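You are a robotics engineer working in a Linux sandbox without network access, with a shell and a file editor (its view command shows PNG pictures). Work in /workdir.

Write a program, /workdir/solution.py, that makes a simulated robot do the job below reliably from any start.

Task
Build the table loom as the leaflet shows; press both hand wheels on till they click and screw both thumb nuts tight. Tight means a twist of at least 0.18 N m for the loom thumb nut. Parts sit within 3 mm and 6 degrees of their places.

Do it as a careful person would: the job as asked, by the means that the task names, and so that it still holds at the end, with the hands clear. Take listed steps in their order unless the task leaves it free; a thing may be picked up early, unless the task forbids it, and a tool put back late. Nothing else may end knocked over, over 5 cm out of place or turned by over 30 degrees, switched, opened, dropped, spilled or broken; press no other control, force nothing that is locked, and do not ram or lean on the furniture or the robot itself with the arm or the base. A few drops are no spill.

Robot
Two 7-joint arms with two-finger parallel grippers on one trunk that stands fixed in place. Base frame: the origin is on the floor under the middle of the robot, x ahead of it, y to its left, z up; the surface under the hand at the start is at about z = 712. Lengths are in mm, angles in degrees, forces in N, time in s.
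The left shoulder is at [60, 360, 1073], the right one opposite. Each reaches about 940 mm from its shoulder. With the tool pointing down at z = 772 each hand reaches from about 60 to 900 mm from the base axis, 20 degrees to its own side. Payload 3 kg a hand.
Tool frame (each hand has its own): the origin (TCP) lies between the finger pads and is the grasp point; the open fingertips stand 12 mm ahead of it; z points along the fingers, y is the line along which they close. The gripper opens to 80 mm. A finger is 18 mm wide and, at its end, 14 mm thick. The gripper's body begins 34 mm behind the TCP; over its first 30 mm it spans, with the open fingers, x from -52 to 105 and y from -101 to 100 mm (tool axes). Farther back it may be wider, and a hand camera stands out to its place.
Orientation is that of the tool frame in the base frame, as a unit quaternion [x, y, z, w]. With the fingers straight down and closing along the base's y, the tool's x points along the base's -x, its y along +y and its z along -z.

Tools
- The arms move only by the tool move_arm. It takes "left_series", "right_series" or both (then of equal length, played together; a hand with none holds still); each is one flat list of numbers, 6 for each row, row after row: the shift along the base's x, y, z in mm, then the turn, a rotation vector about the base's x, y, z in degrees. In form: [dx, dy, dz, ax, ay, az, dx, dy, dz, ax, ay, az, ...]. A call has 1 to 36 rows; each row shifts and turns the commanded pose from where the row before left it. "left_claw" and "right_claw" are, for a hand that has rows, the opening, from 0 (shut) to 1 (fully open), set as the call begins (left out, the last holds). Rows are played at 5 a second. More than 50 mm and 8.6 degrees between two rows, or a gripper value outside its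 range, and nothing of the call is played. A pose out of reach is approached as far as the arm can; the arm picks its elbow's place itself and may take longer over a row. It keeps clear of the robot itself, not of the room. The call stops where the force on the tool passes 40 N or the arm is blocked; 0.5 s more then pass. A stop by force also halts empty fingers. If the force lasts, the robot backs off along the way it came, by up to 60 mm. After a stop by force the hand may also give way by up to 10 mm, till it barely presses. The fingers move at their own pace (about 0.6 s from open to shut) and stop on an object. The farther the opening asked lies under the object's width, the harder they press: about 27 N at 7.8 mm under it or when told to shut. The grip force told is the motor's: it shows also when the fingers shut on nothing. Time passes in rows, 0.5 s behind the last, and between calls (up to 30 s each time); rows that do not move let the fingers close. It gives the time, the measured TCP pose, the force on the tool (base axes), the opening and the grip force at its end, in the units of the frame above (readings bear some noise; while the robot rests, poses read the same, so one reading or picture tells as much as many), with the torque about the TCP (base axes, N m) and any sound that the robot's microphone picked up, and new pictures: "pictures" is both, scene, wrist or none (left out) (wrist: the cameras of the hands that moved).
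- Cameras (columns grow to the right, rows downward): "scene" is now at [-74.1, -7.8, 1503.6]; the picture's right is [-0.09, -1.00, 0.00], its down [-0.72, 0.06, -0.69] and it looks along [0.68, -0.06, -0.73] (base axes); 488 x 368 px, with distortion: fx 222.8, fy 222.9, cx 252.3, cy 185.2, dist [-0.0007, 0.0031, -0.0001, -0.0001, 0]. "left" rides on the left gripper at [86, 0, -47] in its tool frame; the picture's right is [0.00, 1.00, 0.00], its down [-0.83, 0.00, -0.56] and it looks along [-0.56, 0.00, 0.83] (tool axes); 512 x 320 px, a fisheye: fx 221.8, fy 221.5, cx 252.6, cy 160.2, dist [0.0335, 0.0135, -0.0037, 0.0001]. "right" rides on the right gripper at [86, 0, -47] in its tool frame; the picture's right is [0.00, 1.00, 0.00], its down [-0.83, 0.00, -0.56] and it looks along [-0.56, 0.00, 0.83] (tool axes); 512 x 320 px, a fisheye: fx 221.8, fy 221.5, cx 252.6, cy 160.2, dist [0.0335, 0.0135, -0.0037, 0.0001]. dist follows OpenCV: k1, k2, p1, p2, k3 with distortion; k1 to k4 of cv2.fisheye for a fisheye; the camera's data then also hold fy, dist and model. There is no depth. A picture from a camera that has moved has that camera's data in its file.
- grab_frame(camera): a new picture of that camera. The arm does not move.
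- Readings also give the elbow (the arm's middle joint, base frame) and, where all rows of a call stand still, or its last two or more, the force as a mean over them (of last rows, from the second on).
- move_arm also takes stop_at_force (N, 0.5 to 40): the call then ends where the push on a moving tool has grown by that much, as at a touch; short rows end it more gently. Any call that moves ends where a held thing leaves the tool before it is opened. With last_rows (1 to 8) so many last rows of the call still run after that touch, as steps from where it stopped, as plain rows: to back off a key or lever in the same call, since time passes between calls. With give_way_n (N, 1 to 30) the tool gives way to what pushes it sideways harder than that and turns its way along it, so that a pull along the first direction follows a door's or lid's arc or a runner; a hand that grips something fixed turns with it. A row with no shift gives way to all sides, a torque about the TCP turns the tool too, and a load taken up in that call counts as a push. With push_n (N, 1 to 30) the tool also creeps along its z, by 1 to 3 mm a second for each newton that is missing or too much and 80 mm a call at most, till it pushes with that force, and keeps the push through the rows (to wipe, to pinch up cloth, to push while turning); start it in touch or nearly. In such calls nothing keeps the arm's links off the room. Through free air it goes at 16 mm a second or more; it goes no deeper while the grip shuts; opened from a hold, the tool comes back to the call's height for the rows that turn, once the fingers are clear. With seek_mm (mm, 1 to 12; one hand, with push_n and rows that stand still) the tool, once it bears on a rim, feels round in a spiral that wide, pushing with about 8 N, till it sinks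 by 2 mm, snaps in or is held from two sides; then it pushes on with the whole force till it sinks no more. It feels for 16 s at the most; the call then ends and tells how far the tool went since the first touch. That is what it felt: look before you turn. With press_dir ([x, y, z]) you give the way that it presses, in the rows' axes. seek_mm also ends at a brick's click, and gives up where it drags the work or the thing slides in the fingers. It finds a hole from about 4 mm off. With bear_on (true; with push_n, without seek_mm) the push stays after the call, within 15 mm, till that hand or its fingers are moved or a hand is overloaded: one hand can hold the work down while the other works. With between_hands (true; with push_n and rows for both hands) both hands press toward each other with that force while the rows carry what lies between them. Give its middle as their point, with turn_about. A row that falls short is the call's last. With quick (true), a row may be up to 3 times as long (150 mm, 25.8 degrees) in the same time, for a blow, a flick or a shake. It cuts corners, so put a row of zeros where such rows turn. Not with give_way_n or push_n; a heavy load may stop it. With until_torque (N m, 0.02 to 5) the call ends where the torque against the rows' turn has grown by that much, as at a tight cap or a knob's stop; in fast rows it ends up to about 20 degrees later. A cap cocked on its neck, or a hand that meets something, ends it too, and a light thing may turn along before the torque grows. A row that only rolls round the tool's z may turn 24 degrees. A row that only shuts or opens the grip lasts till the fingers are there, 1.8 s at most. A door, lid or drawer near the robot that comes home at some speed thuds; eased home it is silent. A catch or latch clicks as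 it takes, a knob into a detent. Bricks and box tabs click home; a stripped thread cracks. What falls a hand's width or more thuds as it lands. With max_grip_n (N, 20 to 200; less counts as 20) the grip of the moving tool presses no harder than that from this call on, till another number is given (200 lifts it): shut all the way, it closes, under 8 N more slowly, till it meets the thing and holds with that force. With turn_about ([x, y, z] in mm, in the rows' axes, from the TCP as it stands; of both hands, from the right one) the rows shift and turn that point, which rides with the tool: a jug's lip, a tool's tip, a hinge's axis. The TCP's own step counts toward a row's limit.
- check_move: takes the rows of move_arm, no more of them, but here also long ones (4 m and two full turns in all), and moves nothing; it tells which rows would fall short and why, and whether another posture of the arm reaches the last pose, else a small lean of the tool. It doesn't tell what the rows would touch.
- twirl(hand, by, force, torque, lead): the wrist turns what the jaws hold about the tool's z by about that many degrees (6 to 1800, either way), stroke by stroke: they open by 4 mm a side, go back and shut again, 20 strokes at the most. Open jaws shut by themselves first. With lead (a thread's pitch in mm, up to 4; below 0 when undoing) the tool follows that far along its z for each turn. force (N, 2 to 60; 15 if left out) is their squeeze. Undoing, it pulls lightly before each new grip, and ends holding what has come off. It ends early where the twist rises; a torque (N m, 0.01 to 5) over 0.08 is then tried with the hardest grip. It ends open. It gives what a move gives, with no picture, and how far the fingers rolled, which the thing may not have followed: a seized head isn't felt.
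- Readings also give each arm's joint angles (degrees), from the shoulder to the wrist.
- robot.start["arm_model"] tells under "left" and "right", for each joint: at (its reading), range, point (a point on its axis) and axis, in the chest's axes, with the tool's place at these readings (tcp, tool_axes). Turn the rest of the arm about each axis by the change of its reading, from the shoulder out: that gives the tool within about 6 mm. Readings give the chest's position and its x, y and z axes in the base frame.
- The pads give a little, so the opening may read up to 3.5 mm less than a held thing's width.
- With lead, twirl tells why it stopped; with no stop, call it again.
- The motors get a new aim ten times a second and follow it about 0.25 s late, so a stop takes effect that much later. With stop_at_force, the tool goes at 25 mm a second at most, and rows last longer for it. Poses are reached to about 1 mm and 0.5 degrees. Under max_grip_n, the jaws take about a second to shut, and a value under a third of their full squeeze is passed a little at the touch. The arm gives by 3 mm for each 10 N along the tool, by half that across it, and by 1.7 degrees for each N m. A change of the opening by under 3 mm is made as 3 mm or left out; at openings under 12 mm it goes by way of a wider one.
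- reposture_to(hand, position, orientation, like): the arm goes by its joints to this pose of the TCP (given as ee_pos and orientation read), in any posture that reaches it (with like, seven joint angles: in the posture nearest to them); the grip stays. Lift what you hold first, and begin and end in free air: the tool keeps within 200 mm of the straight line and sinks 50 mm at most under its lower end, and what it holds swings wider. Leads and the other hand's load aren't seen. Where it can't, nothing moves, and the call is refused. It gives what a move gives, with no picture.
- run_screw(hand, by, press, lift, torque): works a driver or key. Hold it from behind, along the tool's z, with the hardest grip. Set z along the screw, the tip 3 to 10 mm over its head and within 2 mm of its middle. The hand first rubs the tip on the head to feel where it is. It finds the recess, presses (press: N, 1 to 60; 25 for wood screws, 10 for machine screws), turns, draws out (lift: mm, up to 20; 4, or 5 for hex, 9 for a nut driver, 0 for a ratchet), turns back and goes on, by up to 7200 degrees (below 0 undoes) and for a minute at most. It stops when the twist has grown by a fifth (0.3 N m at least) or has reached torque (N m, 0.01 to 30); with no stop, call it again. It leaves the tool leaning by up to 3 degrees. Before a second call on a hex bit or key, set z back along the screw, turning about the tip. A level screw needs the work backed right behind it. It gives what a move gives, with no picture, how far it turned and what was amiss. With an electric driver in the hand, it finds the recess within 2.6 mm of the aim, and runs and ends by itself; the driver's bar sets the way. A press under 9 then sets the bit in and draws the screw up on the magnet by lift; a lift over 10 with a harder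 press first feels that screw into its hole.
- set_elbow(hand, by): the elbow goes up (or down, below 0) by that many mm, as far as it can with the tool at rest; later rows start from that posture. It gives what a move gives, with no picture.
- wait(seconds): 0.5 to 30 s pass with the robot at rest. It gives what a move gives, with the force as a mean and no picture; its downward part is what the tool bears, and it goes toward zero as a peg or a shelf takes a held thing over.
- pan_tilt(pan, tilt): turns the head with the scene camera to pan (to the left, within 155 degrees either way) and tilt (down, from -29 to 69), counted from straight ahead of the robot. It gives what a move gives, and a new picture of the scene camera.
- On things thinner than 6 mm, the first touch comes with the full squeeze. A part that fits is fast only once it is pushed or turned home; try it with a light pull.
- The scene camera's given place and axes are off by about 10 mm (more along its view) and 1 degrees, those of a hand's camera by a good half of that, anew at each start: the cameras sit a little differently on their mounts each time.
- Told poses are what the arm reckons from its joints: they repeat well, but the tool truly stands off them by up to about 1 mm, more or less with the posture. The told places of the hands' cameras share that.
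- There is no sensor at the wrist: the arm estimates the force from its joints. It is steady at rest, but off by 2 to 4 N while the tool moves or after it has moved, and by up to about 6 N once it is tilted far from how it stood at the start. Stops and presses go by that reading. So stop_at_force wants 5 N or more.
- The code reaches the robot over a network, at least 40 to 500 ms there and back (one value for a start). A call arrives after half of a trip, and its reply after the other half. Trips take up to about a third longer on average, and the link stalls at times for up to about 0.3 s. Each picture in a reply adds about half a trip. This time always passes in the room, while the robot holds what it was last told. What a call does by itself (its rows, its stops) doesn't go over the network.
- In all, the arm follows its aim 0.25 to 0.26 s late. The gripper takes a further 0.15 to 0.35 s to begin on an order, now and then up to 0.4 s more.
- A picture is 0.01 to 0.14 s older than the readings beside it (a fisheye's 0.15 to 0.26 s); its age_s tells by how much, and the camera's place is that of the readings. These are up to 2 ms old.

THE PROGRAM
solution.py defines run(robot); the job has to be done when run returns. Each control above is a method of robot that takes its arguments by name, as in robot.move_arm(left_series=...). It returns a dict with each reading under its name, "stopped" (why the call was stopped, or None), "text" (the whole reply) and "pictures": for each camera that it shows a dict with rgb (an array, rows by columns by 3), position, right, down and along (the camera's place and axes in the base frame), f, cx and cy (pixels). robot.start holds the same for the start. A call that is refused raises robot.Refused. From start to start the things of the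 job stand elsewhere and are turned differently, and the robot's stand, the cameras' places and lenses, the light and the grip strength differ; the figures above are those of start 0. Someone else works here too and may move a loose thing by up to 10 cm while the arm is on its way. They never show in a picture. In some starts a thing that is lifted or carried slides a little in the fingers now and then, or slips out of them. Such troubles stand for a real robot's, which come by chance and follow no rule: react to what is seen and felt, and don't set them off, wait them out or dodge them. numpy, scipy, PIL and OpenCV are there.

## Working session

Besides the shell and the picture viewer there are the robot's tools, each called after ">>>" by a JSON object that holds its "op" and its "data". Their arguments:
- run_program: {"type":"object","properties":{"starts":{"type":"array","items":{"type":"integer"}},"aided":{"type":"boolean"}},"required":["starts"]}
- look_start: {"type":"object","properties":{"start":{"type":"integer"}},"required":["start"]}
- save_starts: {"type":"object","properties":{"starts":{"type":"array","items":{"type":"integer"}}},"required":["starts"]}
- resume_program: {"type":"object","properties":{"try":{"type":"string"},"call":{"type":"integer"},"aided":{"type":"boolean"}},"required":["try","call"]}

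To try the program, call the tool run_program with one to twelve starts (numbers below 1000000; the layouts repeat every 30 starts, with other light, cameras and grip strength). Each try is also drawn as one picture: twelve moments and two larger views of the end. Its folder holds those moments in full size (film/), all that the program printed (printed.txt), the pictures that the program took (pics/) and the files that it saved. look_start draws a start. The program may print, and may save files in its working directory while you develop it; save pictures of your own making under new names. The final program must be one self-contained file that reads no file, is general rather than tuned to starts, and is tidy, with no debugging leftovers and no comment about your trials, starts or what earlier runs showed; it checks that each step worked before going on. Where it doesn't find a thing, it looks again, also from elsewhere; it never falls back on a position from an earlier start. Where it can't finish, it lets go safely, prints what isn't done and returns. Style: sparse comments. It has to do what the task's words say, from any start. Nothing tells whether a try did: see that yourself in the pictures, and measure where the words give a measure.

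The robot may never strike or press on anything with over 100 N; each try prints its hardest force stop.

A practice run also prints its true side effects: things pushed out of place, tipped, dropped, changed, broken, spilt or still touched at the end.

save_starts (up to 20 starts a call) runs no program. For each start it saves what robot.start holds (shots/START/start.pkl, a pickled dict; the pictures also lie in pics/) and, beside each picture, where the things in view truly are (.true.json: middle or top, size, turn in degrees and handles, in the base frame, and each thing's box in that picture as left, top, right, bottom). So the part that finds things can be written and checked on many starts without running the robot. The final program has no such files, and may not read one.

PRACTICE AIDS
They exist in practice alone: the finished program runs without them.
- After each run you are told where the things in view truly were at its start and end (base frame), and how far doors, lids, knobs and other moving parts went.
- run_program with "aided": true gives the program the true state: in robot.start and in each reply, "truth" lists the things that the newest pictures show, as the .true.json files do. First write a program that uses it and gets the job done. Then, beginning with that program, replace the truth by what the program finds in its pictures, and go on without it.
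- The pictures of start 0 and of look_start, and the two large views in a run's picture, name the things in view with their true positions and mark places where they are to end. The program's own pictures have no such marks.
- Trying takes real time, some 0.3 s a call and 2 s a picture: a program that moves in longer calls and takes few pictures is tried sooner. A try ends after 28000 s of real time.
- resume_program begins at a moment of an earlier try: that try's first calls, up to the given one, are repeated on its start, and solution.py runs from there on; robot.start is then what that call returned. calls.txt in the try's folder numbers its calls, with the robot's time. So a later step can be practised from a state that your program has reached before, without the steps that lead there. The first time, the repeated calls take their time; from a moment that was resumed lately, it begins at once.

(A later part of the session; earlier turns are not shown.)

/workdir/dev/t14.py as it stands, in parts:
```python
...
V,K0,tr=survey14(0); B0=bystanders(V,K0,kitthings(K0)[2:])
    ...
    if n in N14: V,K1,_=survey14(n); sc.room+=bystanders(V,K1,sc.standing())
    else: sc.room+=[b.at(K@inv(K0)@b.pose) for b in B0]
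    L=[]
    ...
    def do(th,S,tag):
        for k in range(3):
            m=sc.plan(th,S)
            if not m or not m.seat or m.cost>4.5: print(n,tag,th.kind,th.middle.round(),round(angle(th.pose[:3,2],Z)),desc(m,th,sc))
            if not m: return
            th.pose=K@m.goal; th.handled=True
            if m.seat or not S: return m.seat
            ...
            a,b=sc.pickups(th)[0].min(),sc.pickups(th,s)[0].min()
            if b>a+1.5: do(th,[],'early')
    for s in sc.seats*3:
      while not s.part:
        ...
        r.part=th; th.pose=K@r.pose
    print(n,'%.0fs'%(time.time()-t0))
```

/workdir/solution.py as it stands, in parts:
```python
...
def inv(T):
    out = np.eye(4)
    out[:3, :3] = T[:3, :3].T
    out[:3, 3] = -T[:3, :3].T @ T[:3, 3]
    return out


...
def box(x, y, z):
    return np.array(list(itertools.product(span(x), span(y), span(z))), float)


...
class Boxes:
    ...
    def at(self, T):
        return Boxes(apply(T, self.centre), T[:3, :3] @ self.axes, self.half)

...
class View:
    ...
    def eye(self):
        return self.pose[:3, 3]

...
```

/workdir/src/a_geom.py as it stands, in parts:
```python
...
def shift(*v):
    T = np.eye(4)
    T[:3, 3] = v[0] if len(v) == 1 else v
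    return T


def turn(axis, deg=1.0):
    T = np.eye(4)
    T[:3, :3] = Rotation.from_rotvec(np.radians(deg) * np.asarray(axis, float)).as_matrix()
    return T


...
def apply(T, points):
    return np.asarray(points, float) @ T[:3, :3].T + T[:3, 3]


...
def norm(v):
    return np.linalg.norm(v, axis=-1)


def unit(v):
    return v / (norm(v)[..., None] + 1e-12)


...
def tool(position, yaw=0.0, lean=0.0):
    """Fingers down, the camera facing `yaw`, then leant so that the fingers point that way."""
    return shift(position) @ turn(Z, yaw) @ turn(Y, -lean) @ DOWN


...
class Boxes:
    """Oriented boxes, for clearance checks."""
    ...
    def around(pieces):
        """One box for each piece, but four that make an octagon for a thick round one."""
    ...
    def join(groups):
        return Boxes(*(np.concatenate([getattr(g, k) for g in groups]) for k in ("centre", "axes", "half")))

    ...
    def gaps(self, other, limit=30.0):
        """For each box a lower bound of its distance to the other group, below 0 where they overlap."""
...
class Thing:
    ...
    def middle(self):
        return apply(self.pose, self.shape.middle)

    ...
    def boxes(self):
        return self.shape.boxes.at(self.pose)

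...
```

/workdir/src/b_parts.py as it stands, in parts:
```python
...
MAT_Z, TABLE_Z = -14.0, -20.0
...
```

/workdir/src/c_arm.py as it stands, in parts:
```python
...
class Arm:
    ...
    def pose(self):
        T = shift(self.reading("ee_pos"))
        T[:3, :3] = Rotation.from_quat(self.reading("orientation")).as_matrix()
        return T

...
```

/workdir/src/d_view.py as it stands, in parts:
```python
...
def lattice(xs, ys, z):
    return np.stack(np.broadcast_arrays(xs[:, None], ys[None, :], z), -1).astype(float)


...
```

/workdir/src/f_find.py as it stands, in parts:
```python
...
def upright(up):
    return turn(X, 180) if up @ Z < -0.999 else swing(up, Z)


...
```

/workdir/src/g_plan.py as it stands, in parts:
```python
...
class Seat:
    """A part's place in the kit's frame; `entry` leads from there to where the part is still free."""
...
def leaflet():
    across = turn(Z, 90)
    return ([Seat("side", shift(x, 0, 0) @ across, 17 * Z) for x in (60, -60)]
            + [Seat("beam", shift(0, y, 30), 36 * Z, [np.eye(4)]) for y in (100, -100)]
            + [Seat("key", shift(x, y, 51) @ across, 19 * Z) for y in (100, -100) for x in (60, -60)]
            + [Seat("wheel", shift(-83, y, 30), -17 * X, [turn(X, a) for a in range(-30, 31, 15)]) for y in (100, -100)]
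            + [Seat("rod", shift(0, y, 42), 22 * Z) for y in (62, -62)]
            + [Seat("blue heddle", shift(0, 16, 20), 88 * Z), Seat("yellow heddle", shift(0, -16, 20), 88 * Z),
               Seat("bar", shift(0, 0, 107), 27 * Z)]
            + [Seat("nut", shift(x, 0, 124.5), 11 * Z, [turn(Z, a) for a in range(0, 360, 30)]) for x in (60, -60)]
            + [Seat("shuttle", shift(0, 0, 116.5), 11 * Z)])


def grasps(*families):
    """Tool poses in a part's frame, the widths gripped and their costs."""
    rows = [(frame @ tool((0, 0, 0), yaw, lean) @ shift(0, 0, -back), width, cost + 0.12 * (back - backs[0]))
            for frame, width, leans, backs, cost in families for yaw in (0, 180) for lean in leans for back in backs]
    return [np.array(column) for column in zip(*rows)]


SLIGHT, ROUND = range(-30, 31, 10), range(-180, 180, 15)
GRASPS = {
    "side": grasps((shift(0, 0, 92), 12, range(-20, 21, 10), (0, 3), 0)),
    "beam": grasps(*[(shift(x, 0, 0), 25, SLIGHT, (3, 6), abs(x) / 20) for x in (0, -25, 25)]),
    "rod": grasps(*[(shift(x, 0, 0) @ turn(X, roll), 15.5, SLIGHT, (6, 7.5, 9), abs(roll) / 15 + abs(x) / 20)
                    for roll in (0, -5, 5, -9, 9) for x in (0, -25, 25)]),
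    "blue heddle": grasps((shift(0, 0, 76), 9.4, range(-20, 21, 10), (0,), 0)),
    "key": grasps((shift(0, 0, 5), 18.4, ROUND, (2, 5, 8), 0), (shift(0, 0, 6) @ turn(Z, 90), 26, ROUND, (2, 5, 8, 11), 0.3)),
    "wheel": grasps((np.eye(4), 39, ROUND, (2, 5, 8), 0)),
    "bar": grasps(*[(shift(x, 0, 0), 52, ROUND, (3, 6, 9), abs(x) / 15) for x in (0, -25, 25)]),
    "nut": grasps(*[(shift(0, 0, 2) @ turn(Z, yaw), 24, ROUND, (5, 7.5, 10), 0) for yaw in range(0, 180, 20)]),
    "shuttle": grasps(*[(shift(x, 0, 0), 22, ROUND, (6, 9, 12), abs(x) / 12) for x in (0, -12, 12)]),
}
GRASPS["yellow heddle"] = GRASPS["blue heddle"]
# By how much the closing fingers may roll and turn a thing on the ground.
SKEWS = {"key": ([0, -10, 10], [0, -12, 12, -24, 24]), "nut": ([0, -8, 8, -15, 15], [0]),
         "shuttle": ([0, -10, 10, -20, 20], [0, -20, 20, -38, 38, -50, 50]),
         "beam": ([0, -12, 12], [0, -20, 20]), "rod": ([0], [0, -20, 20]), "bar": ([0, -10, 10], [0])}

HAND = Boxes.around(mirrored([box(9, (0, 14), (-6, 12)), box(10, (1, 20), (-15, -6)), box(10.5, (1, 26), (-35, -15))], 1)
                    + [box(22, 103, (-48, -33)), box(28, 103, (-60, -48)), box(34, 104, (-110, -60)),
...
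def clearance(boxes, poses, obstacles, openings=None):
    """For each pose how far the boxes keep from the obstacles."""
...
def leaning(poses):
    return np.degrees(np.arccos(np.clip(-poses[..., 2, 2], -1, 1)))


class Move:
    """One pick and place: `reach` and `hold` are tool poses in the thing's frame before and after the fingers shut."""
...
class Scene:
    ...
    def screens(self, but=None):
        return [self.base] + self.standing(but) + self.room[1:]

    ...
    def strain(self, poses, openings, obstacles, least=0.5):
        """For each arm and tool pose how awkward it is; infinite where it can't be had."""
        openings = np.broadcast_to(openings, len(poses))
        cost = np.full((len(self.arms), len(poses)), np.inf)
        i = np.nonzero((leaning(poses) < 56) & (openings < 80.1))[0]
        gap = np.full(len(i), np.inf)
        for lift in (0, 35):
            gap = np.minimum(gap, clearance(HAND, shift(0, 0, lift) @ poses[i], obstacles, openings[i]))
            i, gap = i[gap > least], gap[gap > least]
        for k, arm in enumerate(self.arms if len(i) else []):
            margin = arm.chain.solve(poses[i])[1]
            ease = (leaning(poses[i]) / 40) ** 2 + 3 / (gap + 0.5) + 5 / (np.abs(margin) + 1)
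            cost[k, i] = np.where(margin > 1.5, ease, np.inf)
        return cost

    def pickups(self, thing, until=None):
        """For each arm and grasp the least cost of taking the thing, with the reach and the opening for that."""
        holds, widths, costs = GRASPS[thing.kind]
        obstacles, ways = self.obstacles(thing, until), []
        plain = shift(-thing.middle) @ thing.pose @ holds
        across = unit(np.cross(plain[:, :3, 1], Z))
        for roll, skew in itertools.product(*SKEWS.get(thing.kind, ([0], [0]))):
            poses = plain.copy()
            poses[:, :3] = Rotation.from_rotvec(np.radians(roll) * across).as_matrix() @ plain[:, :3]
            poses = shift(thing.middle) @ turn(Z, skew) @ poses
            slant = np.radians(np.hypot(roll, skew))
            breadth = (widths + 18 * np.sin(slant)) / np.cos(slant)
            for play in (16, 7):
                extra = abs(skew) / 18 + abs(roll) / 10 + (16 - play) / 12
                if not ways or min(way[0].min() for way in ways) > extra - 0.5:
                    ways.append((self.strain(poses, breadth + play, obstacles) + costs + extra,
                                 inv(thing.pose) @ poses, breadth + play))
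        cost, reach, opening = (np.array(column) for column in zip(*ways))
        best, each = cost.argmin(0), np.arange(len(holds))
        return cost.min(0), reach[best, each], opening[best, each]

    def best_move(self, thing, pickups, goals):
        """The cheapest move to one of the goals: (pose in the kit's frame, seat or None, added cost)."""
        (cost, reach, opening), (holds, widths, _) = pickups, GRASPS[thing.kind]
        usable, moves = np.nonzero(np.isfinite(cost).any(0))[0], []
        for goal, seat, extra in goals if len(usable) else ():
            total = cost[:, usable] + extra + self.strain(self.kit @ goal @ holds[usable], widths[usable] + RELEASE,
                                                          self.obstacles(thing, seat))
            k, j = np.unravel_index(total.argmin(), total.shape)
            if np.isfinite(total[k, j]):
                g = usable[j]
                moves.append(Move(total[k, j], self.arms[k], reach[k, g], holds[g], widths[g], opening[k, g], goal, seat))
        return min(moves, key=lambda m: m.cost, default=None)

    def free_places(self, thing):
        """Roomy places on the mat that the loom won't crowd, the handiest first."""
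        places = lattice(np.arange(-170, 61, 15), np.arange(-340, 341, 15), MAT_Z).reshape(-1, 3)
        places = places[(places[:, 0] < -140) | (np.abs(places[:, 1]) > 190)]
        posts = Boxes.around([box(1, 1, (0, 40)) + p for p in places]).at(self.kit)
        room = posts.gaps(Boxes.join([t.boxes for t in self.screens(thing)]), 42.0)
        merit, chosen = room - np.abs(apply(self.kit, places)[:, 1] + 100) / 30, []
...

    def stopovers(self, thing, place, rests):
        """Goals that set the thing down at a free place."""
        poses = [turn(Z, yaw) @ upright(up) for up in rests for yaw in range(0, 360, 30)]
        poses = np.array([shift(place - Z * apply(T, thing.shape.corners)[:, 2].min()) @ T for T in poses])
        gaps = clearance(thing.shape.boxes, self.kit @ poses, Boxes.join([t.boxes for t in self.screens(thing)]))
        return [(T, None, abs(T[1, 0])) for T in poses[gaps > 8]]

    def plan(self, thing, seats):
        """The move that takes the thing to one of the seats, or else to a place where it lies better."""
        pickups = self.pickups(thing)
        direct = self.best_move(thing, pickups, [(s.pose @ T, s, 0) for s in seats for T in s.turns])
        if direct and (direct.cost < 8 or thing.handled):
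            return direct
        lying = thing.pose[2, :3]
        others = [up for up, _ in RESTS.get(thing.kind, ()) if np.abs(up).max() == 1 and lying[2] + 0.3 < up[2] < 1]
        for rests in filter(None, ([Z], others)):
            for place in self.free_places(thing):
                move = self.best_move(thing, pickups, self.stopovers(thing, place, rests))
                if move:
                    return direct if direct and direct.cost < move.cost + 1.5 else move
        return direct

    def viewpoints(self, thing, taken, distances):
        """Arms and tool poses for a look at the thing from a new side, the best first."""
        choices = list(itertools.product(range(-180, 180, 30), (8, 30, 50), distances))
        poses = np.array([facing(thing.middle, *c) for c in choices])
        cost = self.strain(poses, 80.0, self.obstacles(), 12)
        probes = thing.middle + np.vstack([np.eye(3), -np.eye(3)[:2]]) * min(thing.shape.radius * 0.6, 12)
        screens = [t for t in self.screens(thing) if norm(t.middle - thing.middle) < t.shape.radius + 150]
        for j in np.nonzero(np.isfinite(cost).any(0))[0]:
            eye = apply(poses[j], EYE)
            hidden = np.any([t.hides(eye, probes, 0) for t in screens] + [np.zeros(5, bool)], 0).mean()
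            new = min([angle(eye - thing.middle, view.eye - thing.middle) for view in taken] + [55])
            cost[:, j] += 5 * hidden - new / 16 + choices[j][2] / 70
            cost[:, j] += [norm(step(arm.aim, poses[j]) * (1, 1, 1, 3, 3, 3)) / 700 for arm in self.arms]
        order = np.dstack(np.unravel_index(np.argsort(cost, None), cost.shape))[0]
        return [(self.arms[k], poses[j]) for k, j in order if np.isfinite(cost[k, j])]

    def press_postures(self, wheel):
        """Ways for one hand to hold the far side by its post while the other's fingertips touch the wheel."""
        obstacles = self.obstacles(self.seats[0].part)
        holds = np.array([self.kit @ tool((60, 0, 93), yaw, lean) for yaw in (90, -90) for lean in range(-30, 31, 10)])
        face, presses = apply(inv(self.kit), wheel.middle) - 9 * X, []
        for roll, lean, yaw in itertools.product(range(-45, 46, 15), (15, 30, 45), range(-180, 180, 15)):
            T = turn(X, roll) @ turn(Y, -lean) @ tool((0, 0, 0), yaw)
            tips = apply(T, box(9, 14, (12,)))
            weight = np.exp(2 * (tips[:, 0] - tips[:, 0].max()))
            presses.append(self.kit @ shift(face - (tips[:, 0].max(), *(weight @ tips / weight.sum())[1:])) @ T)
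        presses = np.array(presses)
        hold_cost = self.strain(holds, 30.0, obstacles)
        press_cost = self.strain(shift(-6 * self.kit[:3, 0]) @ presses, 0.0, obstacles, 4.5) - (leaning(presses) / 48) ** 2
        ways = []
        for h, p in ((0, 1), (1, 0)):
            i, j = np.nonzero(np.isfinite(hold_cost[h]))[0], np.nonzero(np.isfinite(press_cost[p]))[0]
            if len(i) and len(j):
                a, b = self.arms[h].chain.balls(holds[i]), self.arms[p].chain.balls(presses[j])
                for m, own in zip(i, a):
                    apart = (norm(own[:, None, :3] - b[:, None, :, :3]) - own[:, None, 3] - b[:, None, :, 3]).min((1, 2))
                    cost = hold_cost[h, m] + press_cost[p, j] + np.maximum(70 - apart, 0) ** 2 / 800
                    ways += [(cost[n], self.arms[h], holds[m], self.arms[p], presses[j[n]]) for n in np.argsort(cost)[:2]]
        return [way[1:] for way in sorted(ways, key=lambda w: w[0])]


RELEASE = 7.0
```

```bash
cd /workdir; sed -i 's/    for s in sc.seats\*3:/    for s in sc.seats[:15]+sc.seats[16:]:/' dev/t14.py
export OMP_NUM_THREADS=1 OPENBLAS_NUM_THREADS=1; (python3 dev/t14.py $(seq 0 14) > tmp/o1.txt 2>&1 &  python3 dev/t14.py $(seq 15 29) > tmp/o2.txt 2>&1; wait); cat tmp/o1.txt tmp/o2.txt | sed 's/hold\[[^]]*\]//' | cut -c1-130
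```

```text
0 early key [640.  97. 731.] 0 r c5.0 w26 o48 pick(l31 y202 m27) put(l29 y89 m46)  ('stage', [-155.0, -100.0, -1.0], 0)
0  key [852.  13. 725.] 90 NONE
0  key [599. -38. 731.] 0 r c1.7 w26 o42 pick(l15 y-26 m42) put(l15 y89 m32)  ('stage', [25.0, -205.0, -1.0], 0)
0 10s
1 early key [ 604. -132.  731.] 0 r c1.0 w18 o34 pick(l0 y-47 m44) put(l0 y180 m44)  ('stage', [-155.0, -100.0, -1.0], 0)
1  key [614. 306. 721.] 90 NONE
1 9s
2 early key [645. 108. 731.] 0 r c6.6 w26 o45 pick(l31 y197 m29) put(l29 y89 m45)  ('stage', [-155.0, -85.0, -1.0], 0)
2  key [652. 299. 725.] 90 l c5.7 w18 o34 pick(l44 y63 m31) put(l45 y-90 m37)  near left key
2  key [833.  42. 725.] 0 NONE
2  rod [ 735. -455.  726.] 0 r c5.7 w15 o22 pick(l8 y0 m32) put(l8 y0 m32)  right rod
2 9s
3 early key [615.  80. 731.] 0 r c4.2 w18 o45 pick(l9 y21 m29) put(l0 y180 m44)  ('stage', [-155.0, -100.0, -1.0], 0)
3 early shuttle [ 827. -182.  724.] 22 r c3.8 w22 o38 pick(l8 y-1 m17) put(l29 y29 m12)  ('stage', [-170.0, -310.0, -5.0], 0)
3  key [ 611. -155.  731.] 0 r c3.7 w26 o52 pick(l14 y166 m38) put(l15 y-90 m32)  ('stage', [25.0, -205.0, -1.0], 0)
3  rod [ 735. -455.  726.] 0 r c5.7 w15 o22 pick(l8 y0 m32) put(l8 y0 m32)  right rod
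3 15s
4 early key [ 828. -134.  725.] 0 r c3.9 w26 o52 pick(l15 y-26 m15) put(l15 y-90 m13)  ('stage', [-155.0, -100.0, -1.0], 0)
4  nut [ 834. -571.  718.] 0 NONE
4 9s
5  key [689. 146. 731.] 0 l c1.7 w26 o42 pick(l15 y91 m23) put(l15 y-90 m48)  ('stage', [-170.0, 290.0, -1.0], 0)
5  key [835.  35. 725.] 0 NONE
5  rod [ 735. -455.  726.] 0 r c5.7 w15 o22 pick(l8 y0 m32) put(l8 y0 m32)  right rod
5 9s
6 early key [630.  73. 731.] 0 r c3.0 w26 o42 pick(l15 y209 m34) put(l15 y89 m46)  ('stage', [-170.0, -85.0, -1.0], 0)
6  key [585.  42. 731.] 0 r c1.5 w26 o42 pick(l0 y-12 m35) put(l0 y89 m32)  ('stage', [25.0, -205.0, -1.0], 0)
6  nut [ 699. -498.  719.] 8 NONE
6 14s
7 early key [ 852. -131.  721.] 90 NONE
7 early key [603. -41. 731.] 0 r c1.1 w18 o34 pick(l0 y133 m39) put(l0 y0 m44)  ('stage', [-155.0, -100.0, -1.0], 0)
7 early key [ 605. -140.  731.] 0 r c0.9 w18 o34 pick(l0 y156 m44) put(l0 y0 m46)  ('stage', [-95.0, -310.0, -1.0], 0)
7  key [ 852. -131.  721.] 90 NONE
7  wheel [ 580. -344.  738.] 0 r c2.7 w39 o55 pick(l15 y0 m45) put(l15 y180 m27)  ('stage', [-155.0, -100.0, 6.0], 0)
7 12s
8 early key [ 612. -102.  731.] 0 r c1.2 w26 o42 pick(l0 y160 m41) put(l0 y89 m45)  ('stage', [-155.0, -85.0, -1.0], 0)
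8  key [611. 300. 725.] 90 l c5.7 w18 o34 pick(l44 y78 m41) put(l45 y-90 m37)  near left key
8 12s
9  key [655. 304. 721.] 90 l c6.6 w26 o42 pick(l44 y99 m42) put(l45 y29 m22)  ('stage', [-170.0, 290.0, -1.0], 0)
9  key [851. -17. 721.] 90 NONE
9  rod [ 735. -455.  726.] 0 r c5.7 w15 o22 pick(l8 y0 m32) put(l8 y0 m32)  right rod
9 7s
10  key [610. -33. 731.] 0 r c5.1 w18 o44 pick(l29 y-27 m26) put(l30 y90 m27)  far right key
10  key [ 597. -151.  731.] 0 r c1.7 w26 o42 pick(l15 y18 m32) put(l15 y90 m34)  ('stage', [10.0, -205.0, -1.0], 0)
10 11s
11  key [637. 133. 731.] 0 r c5.8 w18 o45 pick(l31 y194 m31) put(l29 y-90 m43)  near right key
11  key [576. 114. 727.] 90 NONE
11  key [834. -22. 725.] 0 NONE
11 12s
12 early key [604. -16. 731.] 0 r c1.6 w18 o34 pick(l0 y74 m37) put(l0 y0 m38)  ('stage', [-170.0, -310.0, -1.0], 0)
12 11s
13  rod [ 735. -555.  726.] 0 r c5.7 w15 o22 pick(l8 y0 m30) put(l8 y0 m35)  right rod
13 10s
14 11s
15  key [603. -45. 731.] 0 r c3.2 w26 o52 pick(l14 y5 m41) put(l15 y89 m34)  ('stage', [10.0, -205.0, -1.0], 0)
15 9s
16 early key [853. -77. 721.] 90 NONE
16  key [853. -77. 721.] 90 NONE
16 9s
17  key [501. 175. 725.] 0 r c4.9 w18 o44 pick(l14 y233 m20) put(l15 y89 m43)  near right key
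17 10s
18  key [578. 120. 731.] 0 r c1.2 w26 o42 pick(l0 y0 m28) put(l0 y89 m32)  ('stage', [25.0, -205.0, -1.0], 0)
18 9s
19  key [849.  -9. 725.] 90 NONE
19 6s
20 early shuttle [ 571. -193.  726.] 0 r c1.6 w22 o38 pick(l0 y100 m47) put(l0 y180 m44)  ('stage', [-155.0, -100.0, -6.0], 0)
20  key [656. 291. 725.] 90 l c10.1 w18 o35 pick(l44 y-220 m5) put(l45 y-90 m37)  near left key
20  key [585. 101. 731.] 90 NONE
20  key [ 594. -127.  731.] 0 r c1.7 w26 o42 pick(l15 y-19 m40) put(l15 y89 m32)  ('stage', [25.0, -205.0, -1.0], 0)
20 15s
21 early shuttle [ 575. -310.  726.] 0 r c1.6 w22 o38 pick(l0 y90 m43) put(l0 y0 m40)  ('stage', [-155.0, -100.0, -6.0], 0)
21 13s
22 early key [630.  95. 731.] 0 r c3.7 w18 o37 pick(l17 y32 m32) put(l15 y0 m31)  ('stage', [-95.0, -310.0, -1.0], 0)
22 early shuttle [ 575. -210.  726.] 0 r c1.6 w22 o38 pick(l0 y90 m47) put(l0 y0 m44)  ('stage', [-155.0, -100.0, -6.0], 0)
22 13s
23 early key [ 615. -207.  731.] 0 r c1.2 w26 o42 pick(l0 y176 m45) put(l0 y89 m39)  ('stage', [-170.0, -310.0, -1.0], 0)
23 early shuttle [ 575. -260.  726.] 0 r c1.6 w22 o38 pick(l0 y90 m45) put(l0 y0 m42)  ('stage', [-155.0, -100.0, -6.0], 0)
23  key [593.  54. 731.] 0 r c5.6 w18 o38 pick(l29 y102 m24) put(l29 y-90 m43)  near right key
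23 14s
24 early shuttle [ 575. -210.  726.] 0 r c1.6 w22 o38 pick(l0 y90 m47) put(l0 y180 m44)  ('stage', [-155.0, -100.0, -6.0], 0)
24  key [631.  61. 731.] 0 r c2.9 w26 o42 pick(l15 y-26 m31) put(l15 y90 m34)  ('stage', [10.0, -205.0, -1.0], 0)
24 15s
25 early key [610. -49. 731.] 0 r c1.7 w18 o34 pick(l0 y-43 m39) put(l0 y0 m44)  ('stage', [-155.0, -100.0, -1.0], 0)
25 early key [ 604. -132.  731.] 0 r c1.2 w26 o42 pick(l0 y28 m44) put(l0 y89 m40)  ('stage', [-155.0, -310.0, -1.0], 0)
25  key [637. 304. 725.] 90 l c5.7 w18 o34 pick(l44 y-60 m29) put(l45 y-90 m37)  near left key
25  rod [ 735. -455.  726.] 0 r c5.7 w15 o22 pick(l8 y0 m32) put(l8 y0 m32)  right rod
25 12s
26 early shuttle [ 575. -210.  726.] 0 r c1.6 w22 o38 pick(l0 y90 m47) put(l0 y180 m44)  ('stage', [-155.0, -100.0, -6.0], 0)
26  key [601. -68. 731.] 0 r c2.3 w26 o46 pick(l15 y-14 m44) put(l15 y89 m32)  ('stage', [25.0, -205.0, -1.0], 0)
26 12s
27 early key [630.  73. 731.] 0 r c3.4 w18 o37 pick(l17 y-3 m35) put(l15 y180 m40)  ('stage', [-170.0, -115.0, -1.0], 0)
27  key [ 622. -269.  731.] 0 r c2.4 w26 o46 pick(l15 y36 m34) put(l15 y89 m34)  ('stage', [10.0, -205.0, -1.0], 0)
27 14s
28 13s
29 14s
```

```bash
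cd /workdir; python3 - <<'E'
s=open('/workdir/src/g_plan.py').read()
a=s.index('    def plan(self'); b=s.index('    def viewpoints')
s=s[:a]+'''    def plan(self, thing, seats):
        """The move that takes the thing to one of the seats, or else to a place where it lies better."""
        pickups = self.pickups(thing)
        moves = [self.best_move(thing, pickups, [(s.pose @ T, s, 0) for s in seats for T in s.turns])]
        lying = thing.pose[2, :3]
        for rests, detour in (([Z], 2.5 + 4 * thing.handled), ([X, -X, Y, -Y], 6 + 6 * thing.handled), ([-Z], 9)):
            rests = [up for up in rests if up[2] > lying[2] - 0.5
                     and (up[2] > 0 or any(abs(up @ rest) == 1 for rest, _ in RESTS.get(thing.kind, ())))]
            for place in self.free_places(thing) if rests else ():
                if not any(m and m.cost < detour + 3.5 for m in moves):
                    moves.append(self.best_move(thing, pickups, self.stopovers(thing, place, rests, detour)))
                    detour += 0.5
        return min(filter(None, moves), key=lambda m: m.cost, default=None)

'''+s[b:]
s=s.replace("def stopovers(self, thing, place, rests):","def stopovers(self, thing, place, rests, detour):").replace("(T, None, abs(T[1, 0]))","(T, None, detour + 0.5 * abs(T[1, 0]))")
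s=s.replace('''Seat("side", shift(x, 0, 0) @ across, 17 * Z) for x in (60, -60)''','''Seat("side", shift(x, 0, 0) @ across, 17 * Z) for x in (-60, 60)''').replace("self.seats[0].part","self.seats[1].part")
open('/workdir/src/g_plan.py','w').write(s)
s=open('/workdir/dev/t14.py').read()
s=s.replace('''            if b>a+1.5: do''','''            if a>5 and c[0]>0:
                H=[h for h in sc.parts if 'heddle' in h.kind]
                for h in H: h.pose=h.pose@shift(-55,0,0)
                a2=sc.pickups(th)[0].min(); print(n,'slide',a,a2)
                if a2<a-1:
                    a=a2; blk=[t for t in L if t.boxes.gaps(Boxes.join([h.boxes for h in H])).min()<6]
                    for h in H: h.pose=h.pose@shift(55,0,0)
                    for t in blk: do(t,[],'clear')
                    for h in H: h.pose=h.pose@shift(-55,0,0)
                else:
                    for h in H: h.pose=h.pose@shift(55,0,0)
            if b>a+1.5: do''').replace("if not m or not m.seat or m.cost>4.5:","if not m or m.cost>(5.8 if m.seat else 7) or tag and th.middle[0]>800:").replace("    print(n,'%.0fs'%(time.time()-t0))\n","")
s=s.replace("    else: sc.room+=[b.at(K@inv(K0)@b.pose) for b in B0]","    else: sc.room+=[b.at(shift(18*(i==0),0,0)@K@inv(K0)@b.pose) for i,b in enumerate(B0)]")
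open('/workdir/dev/t14.py','w').write(s)
E
export OMP_NUM_THREADS=1 OPENBLAS_NUM_THREADS=1; (python3 dev/t14.py 0 1 2 4 5 6 > tmp/o1.txt 2>&1 &  python3 dev/t14.py 7 9 11 16 19 20 > tmp/o2.txt 2>&1; wait); cat tmp/o1.txt tmp/o2.txt | sed 's/hold\[[^]]*\]//' | cut -c1-140
```

```text
0 early key [640.  97. 731.] 0 r c7.5 w26 o48 pick(l31 y202 m27) put(l29 y89 m46)  ('stage', [-155.0, -100.0, -1.0], 0)
0 slide inf inf
0  key [852.  13. 725.] 90 NONE
1  key [614. 306. 721.] 90 l c8.8 w26 o42 pick(l0 y-86 m47) put(l0 y-90 m44)  ('stage', [-170.0, 290.0, -5.0], 90)
1  key [545. 180. 727.] 90 r c14.4 w26 o42 pick(l0 y90 m26) put(l0 y90 m32)  ('stage', [25.0, -205.0, -5.0], 90)
1  key [ 740. -315.  727.] 90 r c14.4 w26 o42 pick(l0 y90 m32) put(l0 y90 m32)  ('stage', [25.0, -205.0, -5.0], 90)
2 early key [645. 108. 731.] 0 r c9.1 w26 o45 pick(l31 y197 m29) put(l29 y89 m45)  ('stage', [-155.0, -85.0, -1.0], 0)
2 slide inf 2.1236658660467063
2 early key [833.  42. 725.] 0 r c7.4 w18 o37 pick(l31 y177 m6) put(l29 y30 m44)  ('stage', [-170.0, -310.0, -1.0], 0)
4 early key [ 828. -134.  725.] 0 r c6.4 w26 o52 pick(l15 y-26 m15) put(l15 y-90 m13)  ('stage', [-155.0, -100.0, -1.0], 0)
4  nut [ 834. -571.  718.] 0 NONE
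5 slide inf 4.320292622820155
5 early key [835.  35. 725.] 0 r c7.9 w26 o48 pick(l31 y181 m7) put(l29 y-90 m44)  ('stage', [-170.0, -310.0, -1.0], 0)
5  key [665. 180. 731.] 0 l c8.4 w26 o42 pick(l0 y-90 m39) put(l0 y-90 m39)  ('stage', [-50.0, 290.0, -1.0], 0)
5  key [665. 180. 731.] 0 l c8.4 w26 o42 pick(l0 y-90 m39) put(l0 y-90 m39)  ('stage', [-50.0, 290.0, -1.0], 0)
6  nut [ 699. -498.  719.] 8 NONE
7 early key [ 852. -131.  721.] 90 r c9.3 w26 o42 pick(l14 y5 m14) put(l14 y59 m33)  ('stage', [-155.0, -100.0, -5.0], 90)
7  key [ 560. -210.  727.] 90 r c15.0 w26 o42 pick(l0 y59 m43) put(l0 y-29 m43)  ('stage', [-155.0, -100.0, -5.0], 90)
7  key [ 560. -210.  727.] 90 l c12.8 w26 o42 pick(l44 y-210 m16) put(l45 y0 m26)  ('stage', [-155.0, -100.0, -1.0], 0)
7  key [ 560. -210.  731.] 0 r c8.1 w26 o42 pick(l0 y0 m44) put(l0 y29 m44)  ('stage', [-155.0, -100.0, -1.0], 0)
9 slide inf 3.3114236029650543
9 early key [851. -17. 721.] 90 r c10.7 w26 o42 pick(l29 y206 m6) put(l30 y-90 m45)  ('stage', [-170.0, -310.0, -5.0], 90)
9  key [655. 304. 721.] 90 l c9.6 w26 o42 pick(l44 y99 m42) put(l45 y29 m22)  ('stage', [-170.0, 290.0, -1.0], 0)
9  key [ 545. -420.  727.] 90 r c14.3 w26 o42 pick(l0 y90 m38) put(l0 y89 m32)  ('stage', [25.0, -205.0, -5.0], 90)
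9  key [ 740. -315.  727.] 90 r c14.4 w26 o42 pick(l0 y89 m32) put(l0 y89 m32)  ('stage', [25.0, -205.0, -5.0], 90)
9  key [ 740. -315.  727.] 90 r c14.4 w26 o42 pick(l0 y89 m32) put(l0 y89 m32)  ('stage', [25.0, -205.0, -5.0], 90)
11 early key [834. -22. 725.] 0 r c7.9 w26 o48 pick(l17 y80 m5) put(l15 y89 m40)  ('stage', [-170.0, -310.0, -1.0], 0)
11  key [576. 114. 727.] 90 r c8.4 w26 o42 pick(l0 y199 m28) put(l0 y90 m32)  ('stage', [25.0, -205.0, -5.0], 90)
11  key [ 740. -315.  727.] 90 r c14.4 w26 o42 pick(l0 y90 m32) put(l0 y90 m32)  ('stage', [25.0, -205.0, -5.0], 90)
11  key [ 740. -315.  727.] 90 r c14.4 w26 o42 pick(l0 y90 m32) put(l0 y90 m32)  ('stage', [25.0, -205.0, -5.0], 90)
16 early key [853. -77. 721.] 90 r c10.3 w26 o42 pick(l29 y188 m14) put(l30 y90 m46)  ('stage', [-155.0, -100.0, -5.0], 90)
16  key [ 560. -210.  727.] 90 r c16.5 w26 o52 pick(l14 y66 m35) put(l14 y59 m33)  ('stage', [-155.0, -100.0, -5.0], 90)
16  key [ 560. -210.  727.] 90 r c15.0 w26 o42 pick(l0 y59 m43) put(l0 y-30 m43)  ('stage', [-155.0, -100.0, -5.0], 90)
16  key [ 560. -210.  727.] 90 l c12.8 w26 o42 pick(l44 y-210 m16) put(l45 y0 m26)  ('stage', [-155.0, -100.0, -1.0], 0)
19 slide inf inf
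19  key [849.  -9. 725.] 90 NONE
20  key [656. 291. 725.] 90 l c8.6 w18 o34 pick(l0 y-16 m43) put(l0 y-180 m44)  ('stage', [-170.0, 290.0, -1.0], 90)
20  key [545. 180. 731.] 90 l c8.5 w18 o44 pick(l44 y24 m35) put(l45 y-90 m37)  near left key
20  key [585. 101. 731.] 90 NONE
```

```bash
cd /workdir; python3 - <<'E'
s=open('/workdir/src/g_plan.py').read()
a=s.index('    def pickups(self'); b=s.index('    def viewpoints')
s=s[:a]+'''    def pickups(self, thing, until=None):
        """For each arm and grasp the least cost of taking the thing, with the reach and the opening for that."""
        holds, widths, costs = GRASPS[thing.kind]
        obstacles, plain = self.obstacles(thing, until), shift(-thing.middle) @ thing.pose @ holds
        across = unit(np.cross(plain[:, :3, 1], Z))
        cost = np.full((len(self.arms), len(holds)), np.inf)
        reach, opening = np.zeros(cost.shape + (4, 4)), np.zeros(cost.shape)
        for roll, skew, play in itertools.product(*SKEWS.get(thing.kind, ([0], [0])), (16, 7)):
            poses = plain.copy()
            poses[:, :3] = Rotation.from_rotvec(np.radians(roll) * across).as_matrix() @ plain[:, :3]
            poses = shift(thing.middle) @ turn(Z, skew) @ poses
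            slant = np.radians(np.hypot(roll, skew))
            breadth = (widths + 18 * np.sin(slant)) / np.cos(slant) + play
            extra = costs + abs(skew) / 18 + abs(roll) / 10 + (16 - play) / 12
            i = np.nonzero(extra + (leaning(poses) / 45) ** 2 < np.minimum(cost.min() + 2.2, cost.min(0) - 0.3))[0]
            total = np.full(cost.shape, np.inf)
            total[:, i] = self.strain(poses[i], breadth[i], obstacles) + extra[i]
            k, g = np.nonzero(total < cost)
            cost[k, g], reach[k, g], opening[k, g] = total[k, g], inv(thing.pose) @ poses[g], breadth[g]
        return cost, reach, opening

    def free_places(self, thing):
        """Roomy places on the mat that the loom won't crowd, the handiest first."""
        places = lattice(np.arange(-170, 41, 15), np.arange(-325, 326, 15), MAT_Z).reshape(-1, 3)
        places = places[(places[:, 0] < -140) | (np.abs(places[:, 1]) > 220)]
        posts = Boxes.around([box(1, 1, (0, 40)) + p for p in places]).at(self.kit)
        room = posts.gaps(Boxes.join([t.boxes for t in self.screens(thing)]), 42.0)
        merit, chosen = room - np.abs(apply(self.kit, places)[:, 1] + 100) / 30 - places[:, 0] / 30, []
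        for i in np.argsort(-merit):
            if all(norm(places[i] - p) > 120 for p in chosen):
                chosen.append(places[i])
        return chosen[:4]

    def stopovers(self, thing, place, up):
        """Poses in the kit's frame that set the thing down at a free place."""
        poses = [turn(Z, yaw) @ upright(up) for yaw in range(0, 360, 30)]
        poses = np.array([shift(place - Z * apply(T, thing.shape.corners)[:, 2].min()) @ T for T in poses])
        gaps = clearance(thing.shape.boxes, self.kit @ poses, Boxes.join([t.boxes for t in self.screens(thing)]))
        return poses[gaps > 8]

    def plan(self, thing, seats, aside=False):
        """The first move on the thing's cheapest way to one of the seats; with `aside`, on a way with a stopover."""
        (cost, reach, opening), (holds, widths, costs) = self.pickups(thing), GRASPS[thing.kind]
        obstacles, moves = self.obstacles(thing, seats[0]), []

        def offer(goal, seat, rest):
            k, g = np.unravel_index((cost + rest).argmin(), cost.shape)
            if np.isfinite(cost[k, g] + rest[k, g]) and not (aside and seat):
                moves.append(Move(cost[k, g] + rest[k, g], self.arms[k], reach[k, g], holds[g], widths[g], opening[k, g],
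                                  goal, seat))
            return rest

        onward = np.min([offer(s.pose @ T, s, self.strain(self.kit @ s.pose @ T @ holds, widths + RELEASE, obstacles))
                         for s in seats for T in s.turns], 0)
        lying = max(np.vstack([np.eye(3), -np.eye(3)]), key=lambda up: up @ thing.pose[2, :3])
        ups = [Z] + ([] if lying[2] > 0 else [X, Y] if lying[2] < 0 else [lying])
        detour = 1.5 + 2 * thing.handled
        for place, (level, up) in itertools.product(self.free_places(thing), enumerate(ups)):
            if all(m.cost > cost.min() + (detour + 3.5) * (1 + level) for m in moves) and np.isfinite(cost.min()):
                for goal in self.stopovers(thing, place, up):
                    there = self.strain(self.kit @ goal @ holds, widths + 14, obstacles)
                    onward = np.minimum(onward, offer(goal, None, there + detour + (there + costs + onward).min()))
        return min(moves, key=lambda m: m.cost, default=None)

'''+s[b:]
s=s.replace("< 56)","< 66)").replace("/ 40) ** 2 + 3","/ 45) ** 2 + 3").replace("(leaning(presses) / 48)","(leaning(presses) / 55)")
a=s.index('def grasps(');b=s.index('GRASPS["yellow')
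s=s[:a]+'''def grasps(*families):
    """Tool poses in a part's frame, the widths gripped and their costs."""
    rows = [(frame @ tool((0, 0, 0), yaw, lean) @ shift(x, 0, -back), width,
             cost + (back - backs[0]) ** 2 / 40 + abs(x) / 5)
            for frame, width, leans, backs, asides, cost in families
            for yaw, lean, back, x in itertools.product((0, 180), leans, backs, asides)]
    return [np.array(column) for column in zip(*rows)]


SLIGHT, ROUND = range(-30, 31, 10), range(-180, 180, 15)
GRASPS = {
    "side": grasps((shift(0, 0, 92), 12, SLIGHT[1:-1], [0, 3], [0], 0)),
    "beam": grasps(*[(shift(x, 0, 0), 25, SLIGHT, [3, 6], [0], abs(x) / 20) for x in (0, -25, 25)]),
    "rod": grasps(*[(shift(x, 0, 0) @ turn(X, roll), 15.5, SLIGHT, [6, 7.5, 9], [0], abs(roll) / 15 + abs(x) / 20)
                    for roll in (0, -5, 5, -9, 9) for x in (0, -25, 25)]),
    "blue heddle": grasps((shift(0, 0, 76), 9.4, SLIGHT[1:-1], [0], [0], 0)),
    "key": grasps((shift(0, 0, 5), 18.4, ROUND, [2, 5, 8], [0], 0),
                  (shift(0, 0, 6) @ turn(Z, 90), 26, ROUND, [2, 5, 8, 11], [0], 0.3),
                  (turn(X, 90), 26, ROUND, [3, 6, 9], [0], 0.8)),
    "wheel": grasps((np.eye(4), 39, ROUND, [2, 5, 8], [0], 0)),
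    "bar": grasps(*[(shift(x, 0, 0), 52, SLIGHT, [3, 6, 9], [0], abs(x) / 15) for x in (0, -25, 25)]),
    "nut": grasps(*[(shift(0, 0, 2) @ turn(Z, yaw), 24, leans, backs, asides, 0) for yaw in range(0, 180, 20)
                    for leans, backs, asides in ((ROUND, [5, 8, 11], [0]), (ROUND[10:15], [8, 11], [-4, 4]))]),
    "shuttle": grasps(*[(shift(x, 0, 0), 22, ROUND[8:17], [6, 9, 12], [0], abs(x) / 12) for x in (0, -12, 12)],
                      (turn(X, 90), 16.5, ROUND, [4, 8], [0], 0.5), (turn(X, 180), 22, SLIGHT, [6, 9], [0], 0)),
}
'''+s[b:]
s=s.replace("[turn(Z, a) for a in range(0, 360, 30)]) for x in (60, -60)","[turn(Z, a) for a in range(0, 360, 90)]) for x in (60, -60)")
open('/workdir/src/g_plan.py','w').write(s)
s=open('/workdir/dev/t14.py').read()
s=s.replace("m=sc.plan(th,S)","m=sc.plan(th,S or [s for s in sc.seats if s.kind==th.kind],not S)")+"    print(n,'%.0fs'%(time.time()-t0))\n"
open('/workdir/dev/t14.py','w').write(s)
E
export OMP_NUM_THREADS=1 OPENBLAS_NUM_THREADS=1; (python3 dev/t14.py 0 1 2 4 5 6 > tmp/o1.txt 2>&1 &  python3 dev/t14.py 7 9 11 16 19 20 > tmp/o2.txt 2>&1; wait); cat tmp/o1.txt tmp/o2.txt | sed 's/hold\[[^]]*\]//' | cut -c1-140
```

```text
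0 early key [640.  97. 731.] 0 r c7.6 w26 o48 pick(l31 y202 m27) put(l29 y119 m42)  ('stage', [-170.0, -100.0, -1.0], 0)
0 slide inf 4.78496448850631
0 early key [852.  13. 725.] 90 l c21.0 w26 o52 pick(l29 y-190 m7) put(l29 y-240 m16)  ('stage', [-155.0, -130.0, -1.0], 90)
0  key [ 560. -240.  731.] 90 r c12.8 w26 o37 pick(l14 y-48 m37) put(l14 y59 m31)  ('stage', [-170.0, -100.0, -1.0], 90)
0 22s
1  key [614. 306. 721.] 90 r c11.3 w26 o52 pick(l29 y250 m4) put(l59 y0 m13)  ('stage', [-170.0, 290.0, -1.0], 0)
1 14s
2 early key [645. 108. 731.] 0 r c10.0 w26 o45 pick(l31 y197 m29) put(l29 y119 m43)  ('stage', [-170.0, -85.0, -1.0], 0)
2 slide inf 2.0223065332687353
2 early key [833.  42. 725.] 0 r c7.2 w18 o37 pick(l31 y177 m6) put(l29 y-60 m46)  ('stage', [-170.0, -310.0, -1.0], 0)
2 15s
4 early key [ 828. -134.  725.] 0 r c6.2 w26 o52 pick(l15 y-26 m15) put(l15 y59 m33)  ('stage', [-170.0, -100.0, -1.0], 0)
4 11s
5 slide inf 4.363042153279997
5 early key [835.  35. 725.] 0 r c8.0 w26 o48 pick(l31 y181 m7) put(l29 y-59 m46)  ('stage', [-170.0, -310.0, -1.0], 0)
5 12s
6 18s
7 early key [ 852. -131.  721.] 90 r c9.5 w26 o42 pick(l29 y185 m21) put(l59 y-30 m16)  ('stage', [-170.0, -100.0, -1.0], 0)
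7 17s
9 slide inf 4.138368047409498
9 early key [851. -17. 721.] 90 r c16.3 w26 o42 pick(l29 y206 m6) put(l30 y30 m44)  ('stage', [-170.0, -310.0, -5.0], 90)
9  key [655. 304. 721.] 90 l c8.8 w26 o42 pick(l44 y99 m42) put(l45 y29 m22)  ('stage', [-170.0, 290.0, -1.0], 0)
9  key [ 545. -420.  727.] 90 r c11.5 w26 o42 pick(l29 y30 m12) put(l59 y179 m16)  ('stage', [-170.0, 290.0, -1.0], 0)
9 17s
11 slide 5.834726953550415 1.7477947728160317
11 clear key [637. 133. 731.] 0 NONE
11 early key [834. -22. 725.] 0 r c5.5 w18 o34 pick(l29 y181 m13) put(l29 y-60 m46)  ('stage', [-170.0, -310.0, -1.0], 0)
11  key [637. 133. 731.] 0 l c8.7 w26 o53 pick(l31 y109 m25) put(l29 y90 m41)  ('stage', [-170.0, 290.0, -1.0], 0)
11  key [576. 114. 727.] 90 r c15.1 w26 o42 pick(l29 y199 m30) put(l30 y90 m32)  ('stage', [10.0, -235.0, -5.0], 90)
11  key [ 725. -345.  727.] 90 r c10.7 w26 o42 pick(l29 y-90 m32) put(l59 y0 m13)  ('stage', [-170.0, 290.0, -1.0], 0)
11 27s
16 early key [853. -77. 721.] 90 r c15.6 w26 o42 pick(l29 y188 m14) put(l30 y30 m40)  ('stage', [-170.0, -100.0, -5.0], 90)
16  key [ 545. -210.  727.] 90 l c11.5 w26 o42 pick(l44 y-150 m19) put(l45 y29 m22)  ('stage', [-170.0, 290.0, -1.0], 0)
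16 19s
19 slide inf 3.4504261771767366
19 early key [849.  -9. 725.] 90 r c10.8 w26 o42 pick(l29 y178 m4) put(l29 y210 m12)  ('stage', [-125.0, -310.0, -1.0], 90)
19  key [ 590. -420.  731.] 90 r c9.6 w18 o34 pick(l44 y-60 m35) put(l45 y0 m25)  ('stage', [-170.0, 290.0, -1.0], 0)
19 16s
20  key [656. 291. 725.] 90 l c9.8 w18 o35 pick(l44 y-220 m5) put(l45 y-90 m37)  near left key
20  key [585. 101. 731.] 90 l c8.7 w26 o42 pick(l0 y-15 m44) put(l0 y-90 m43)  ('stage', [-170.0, 290.0, -1.0], 90)
20 27s
```

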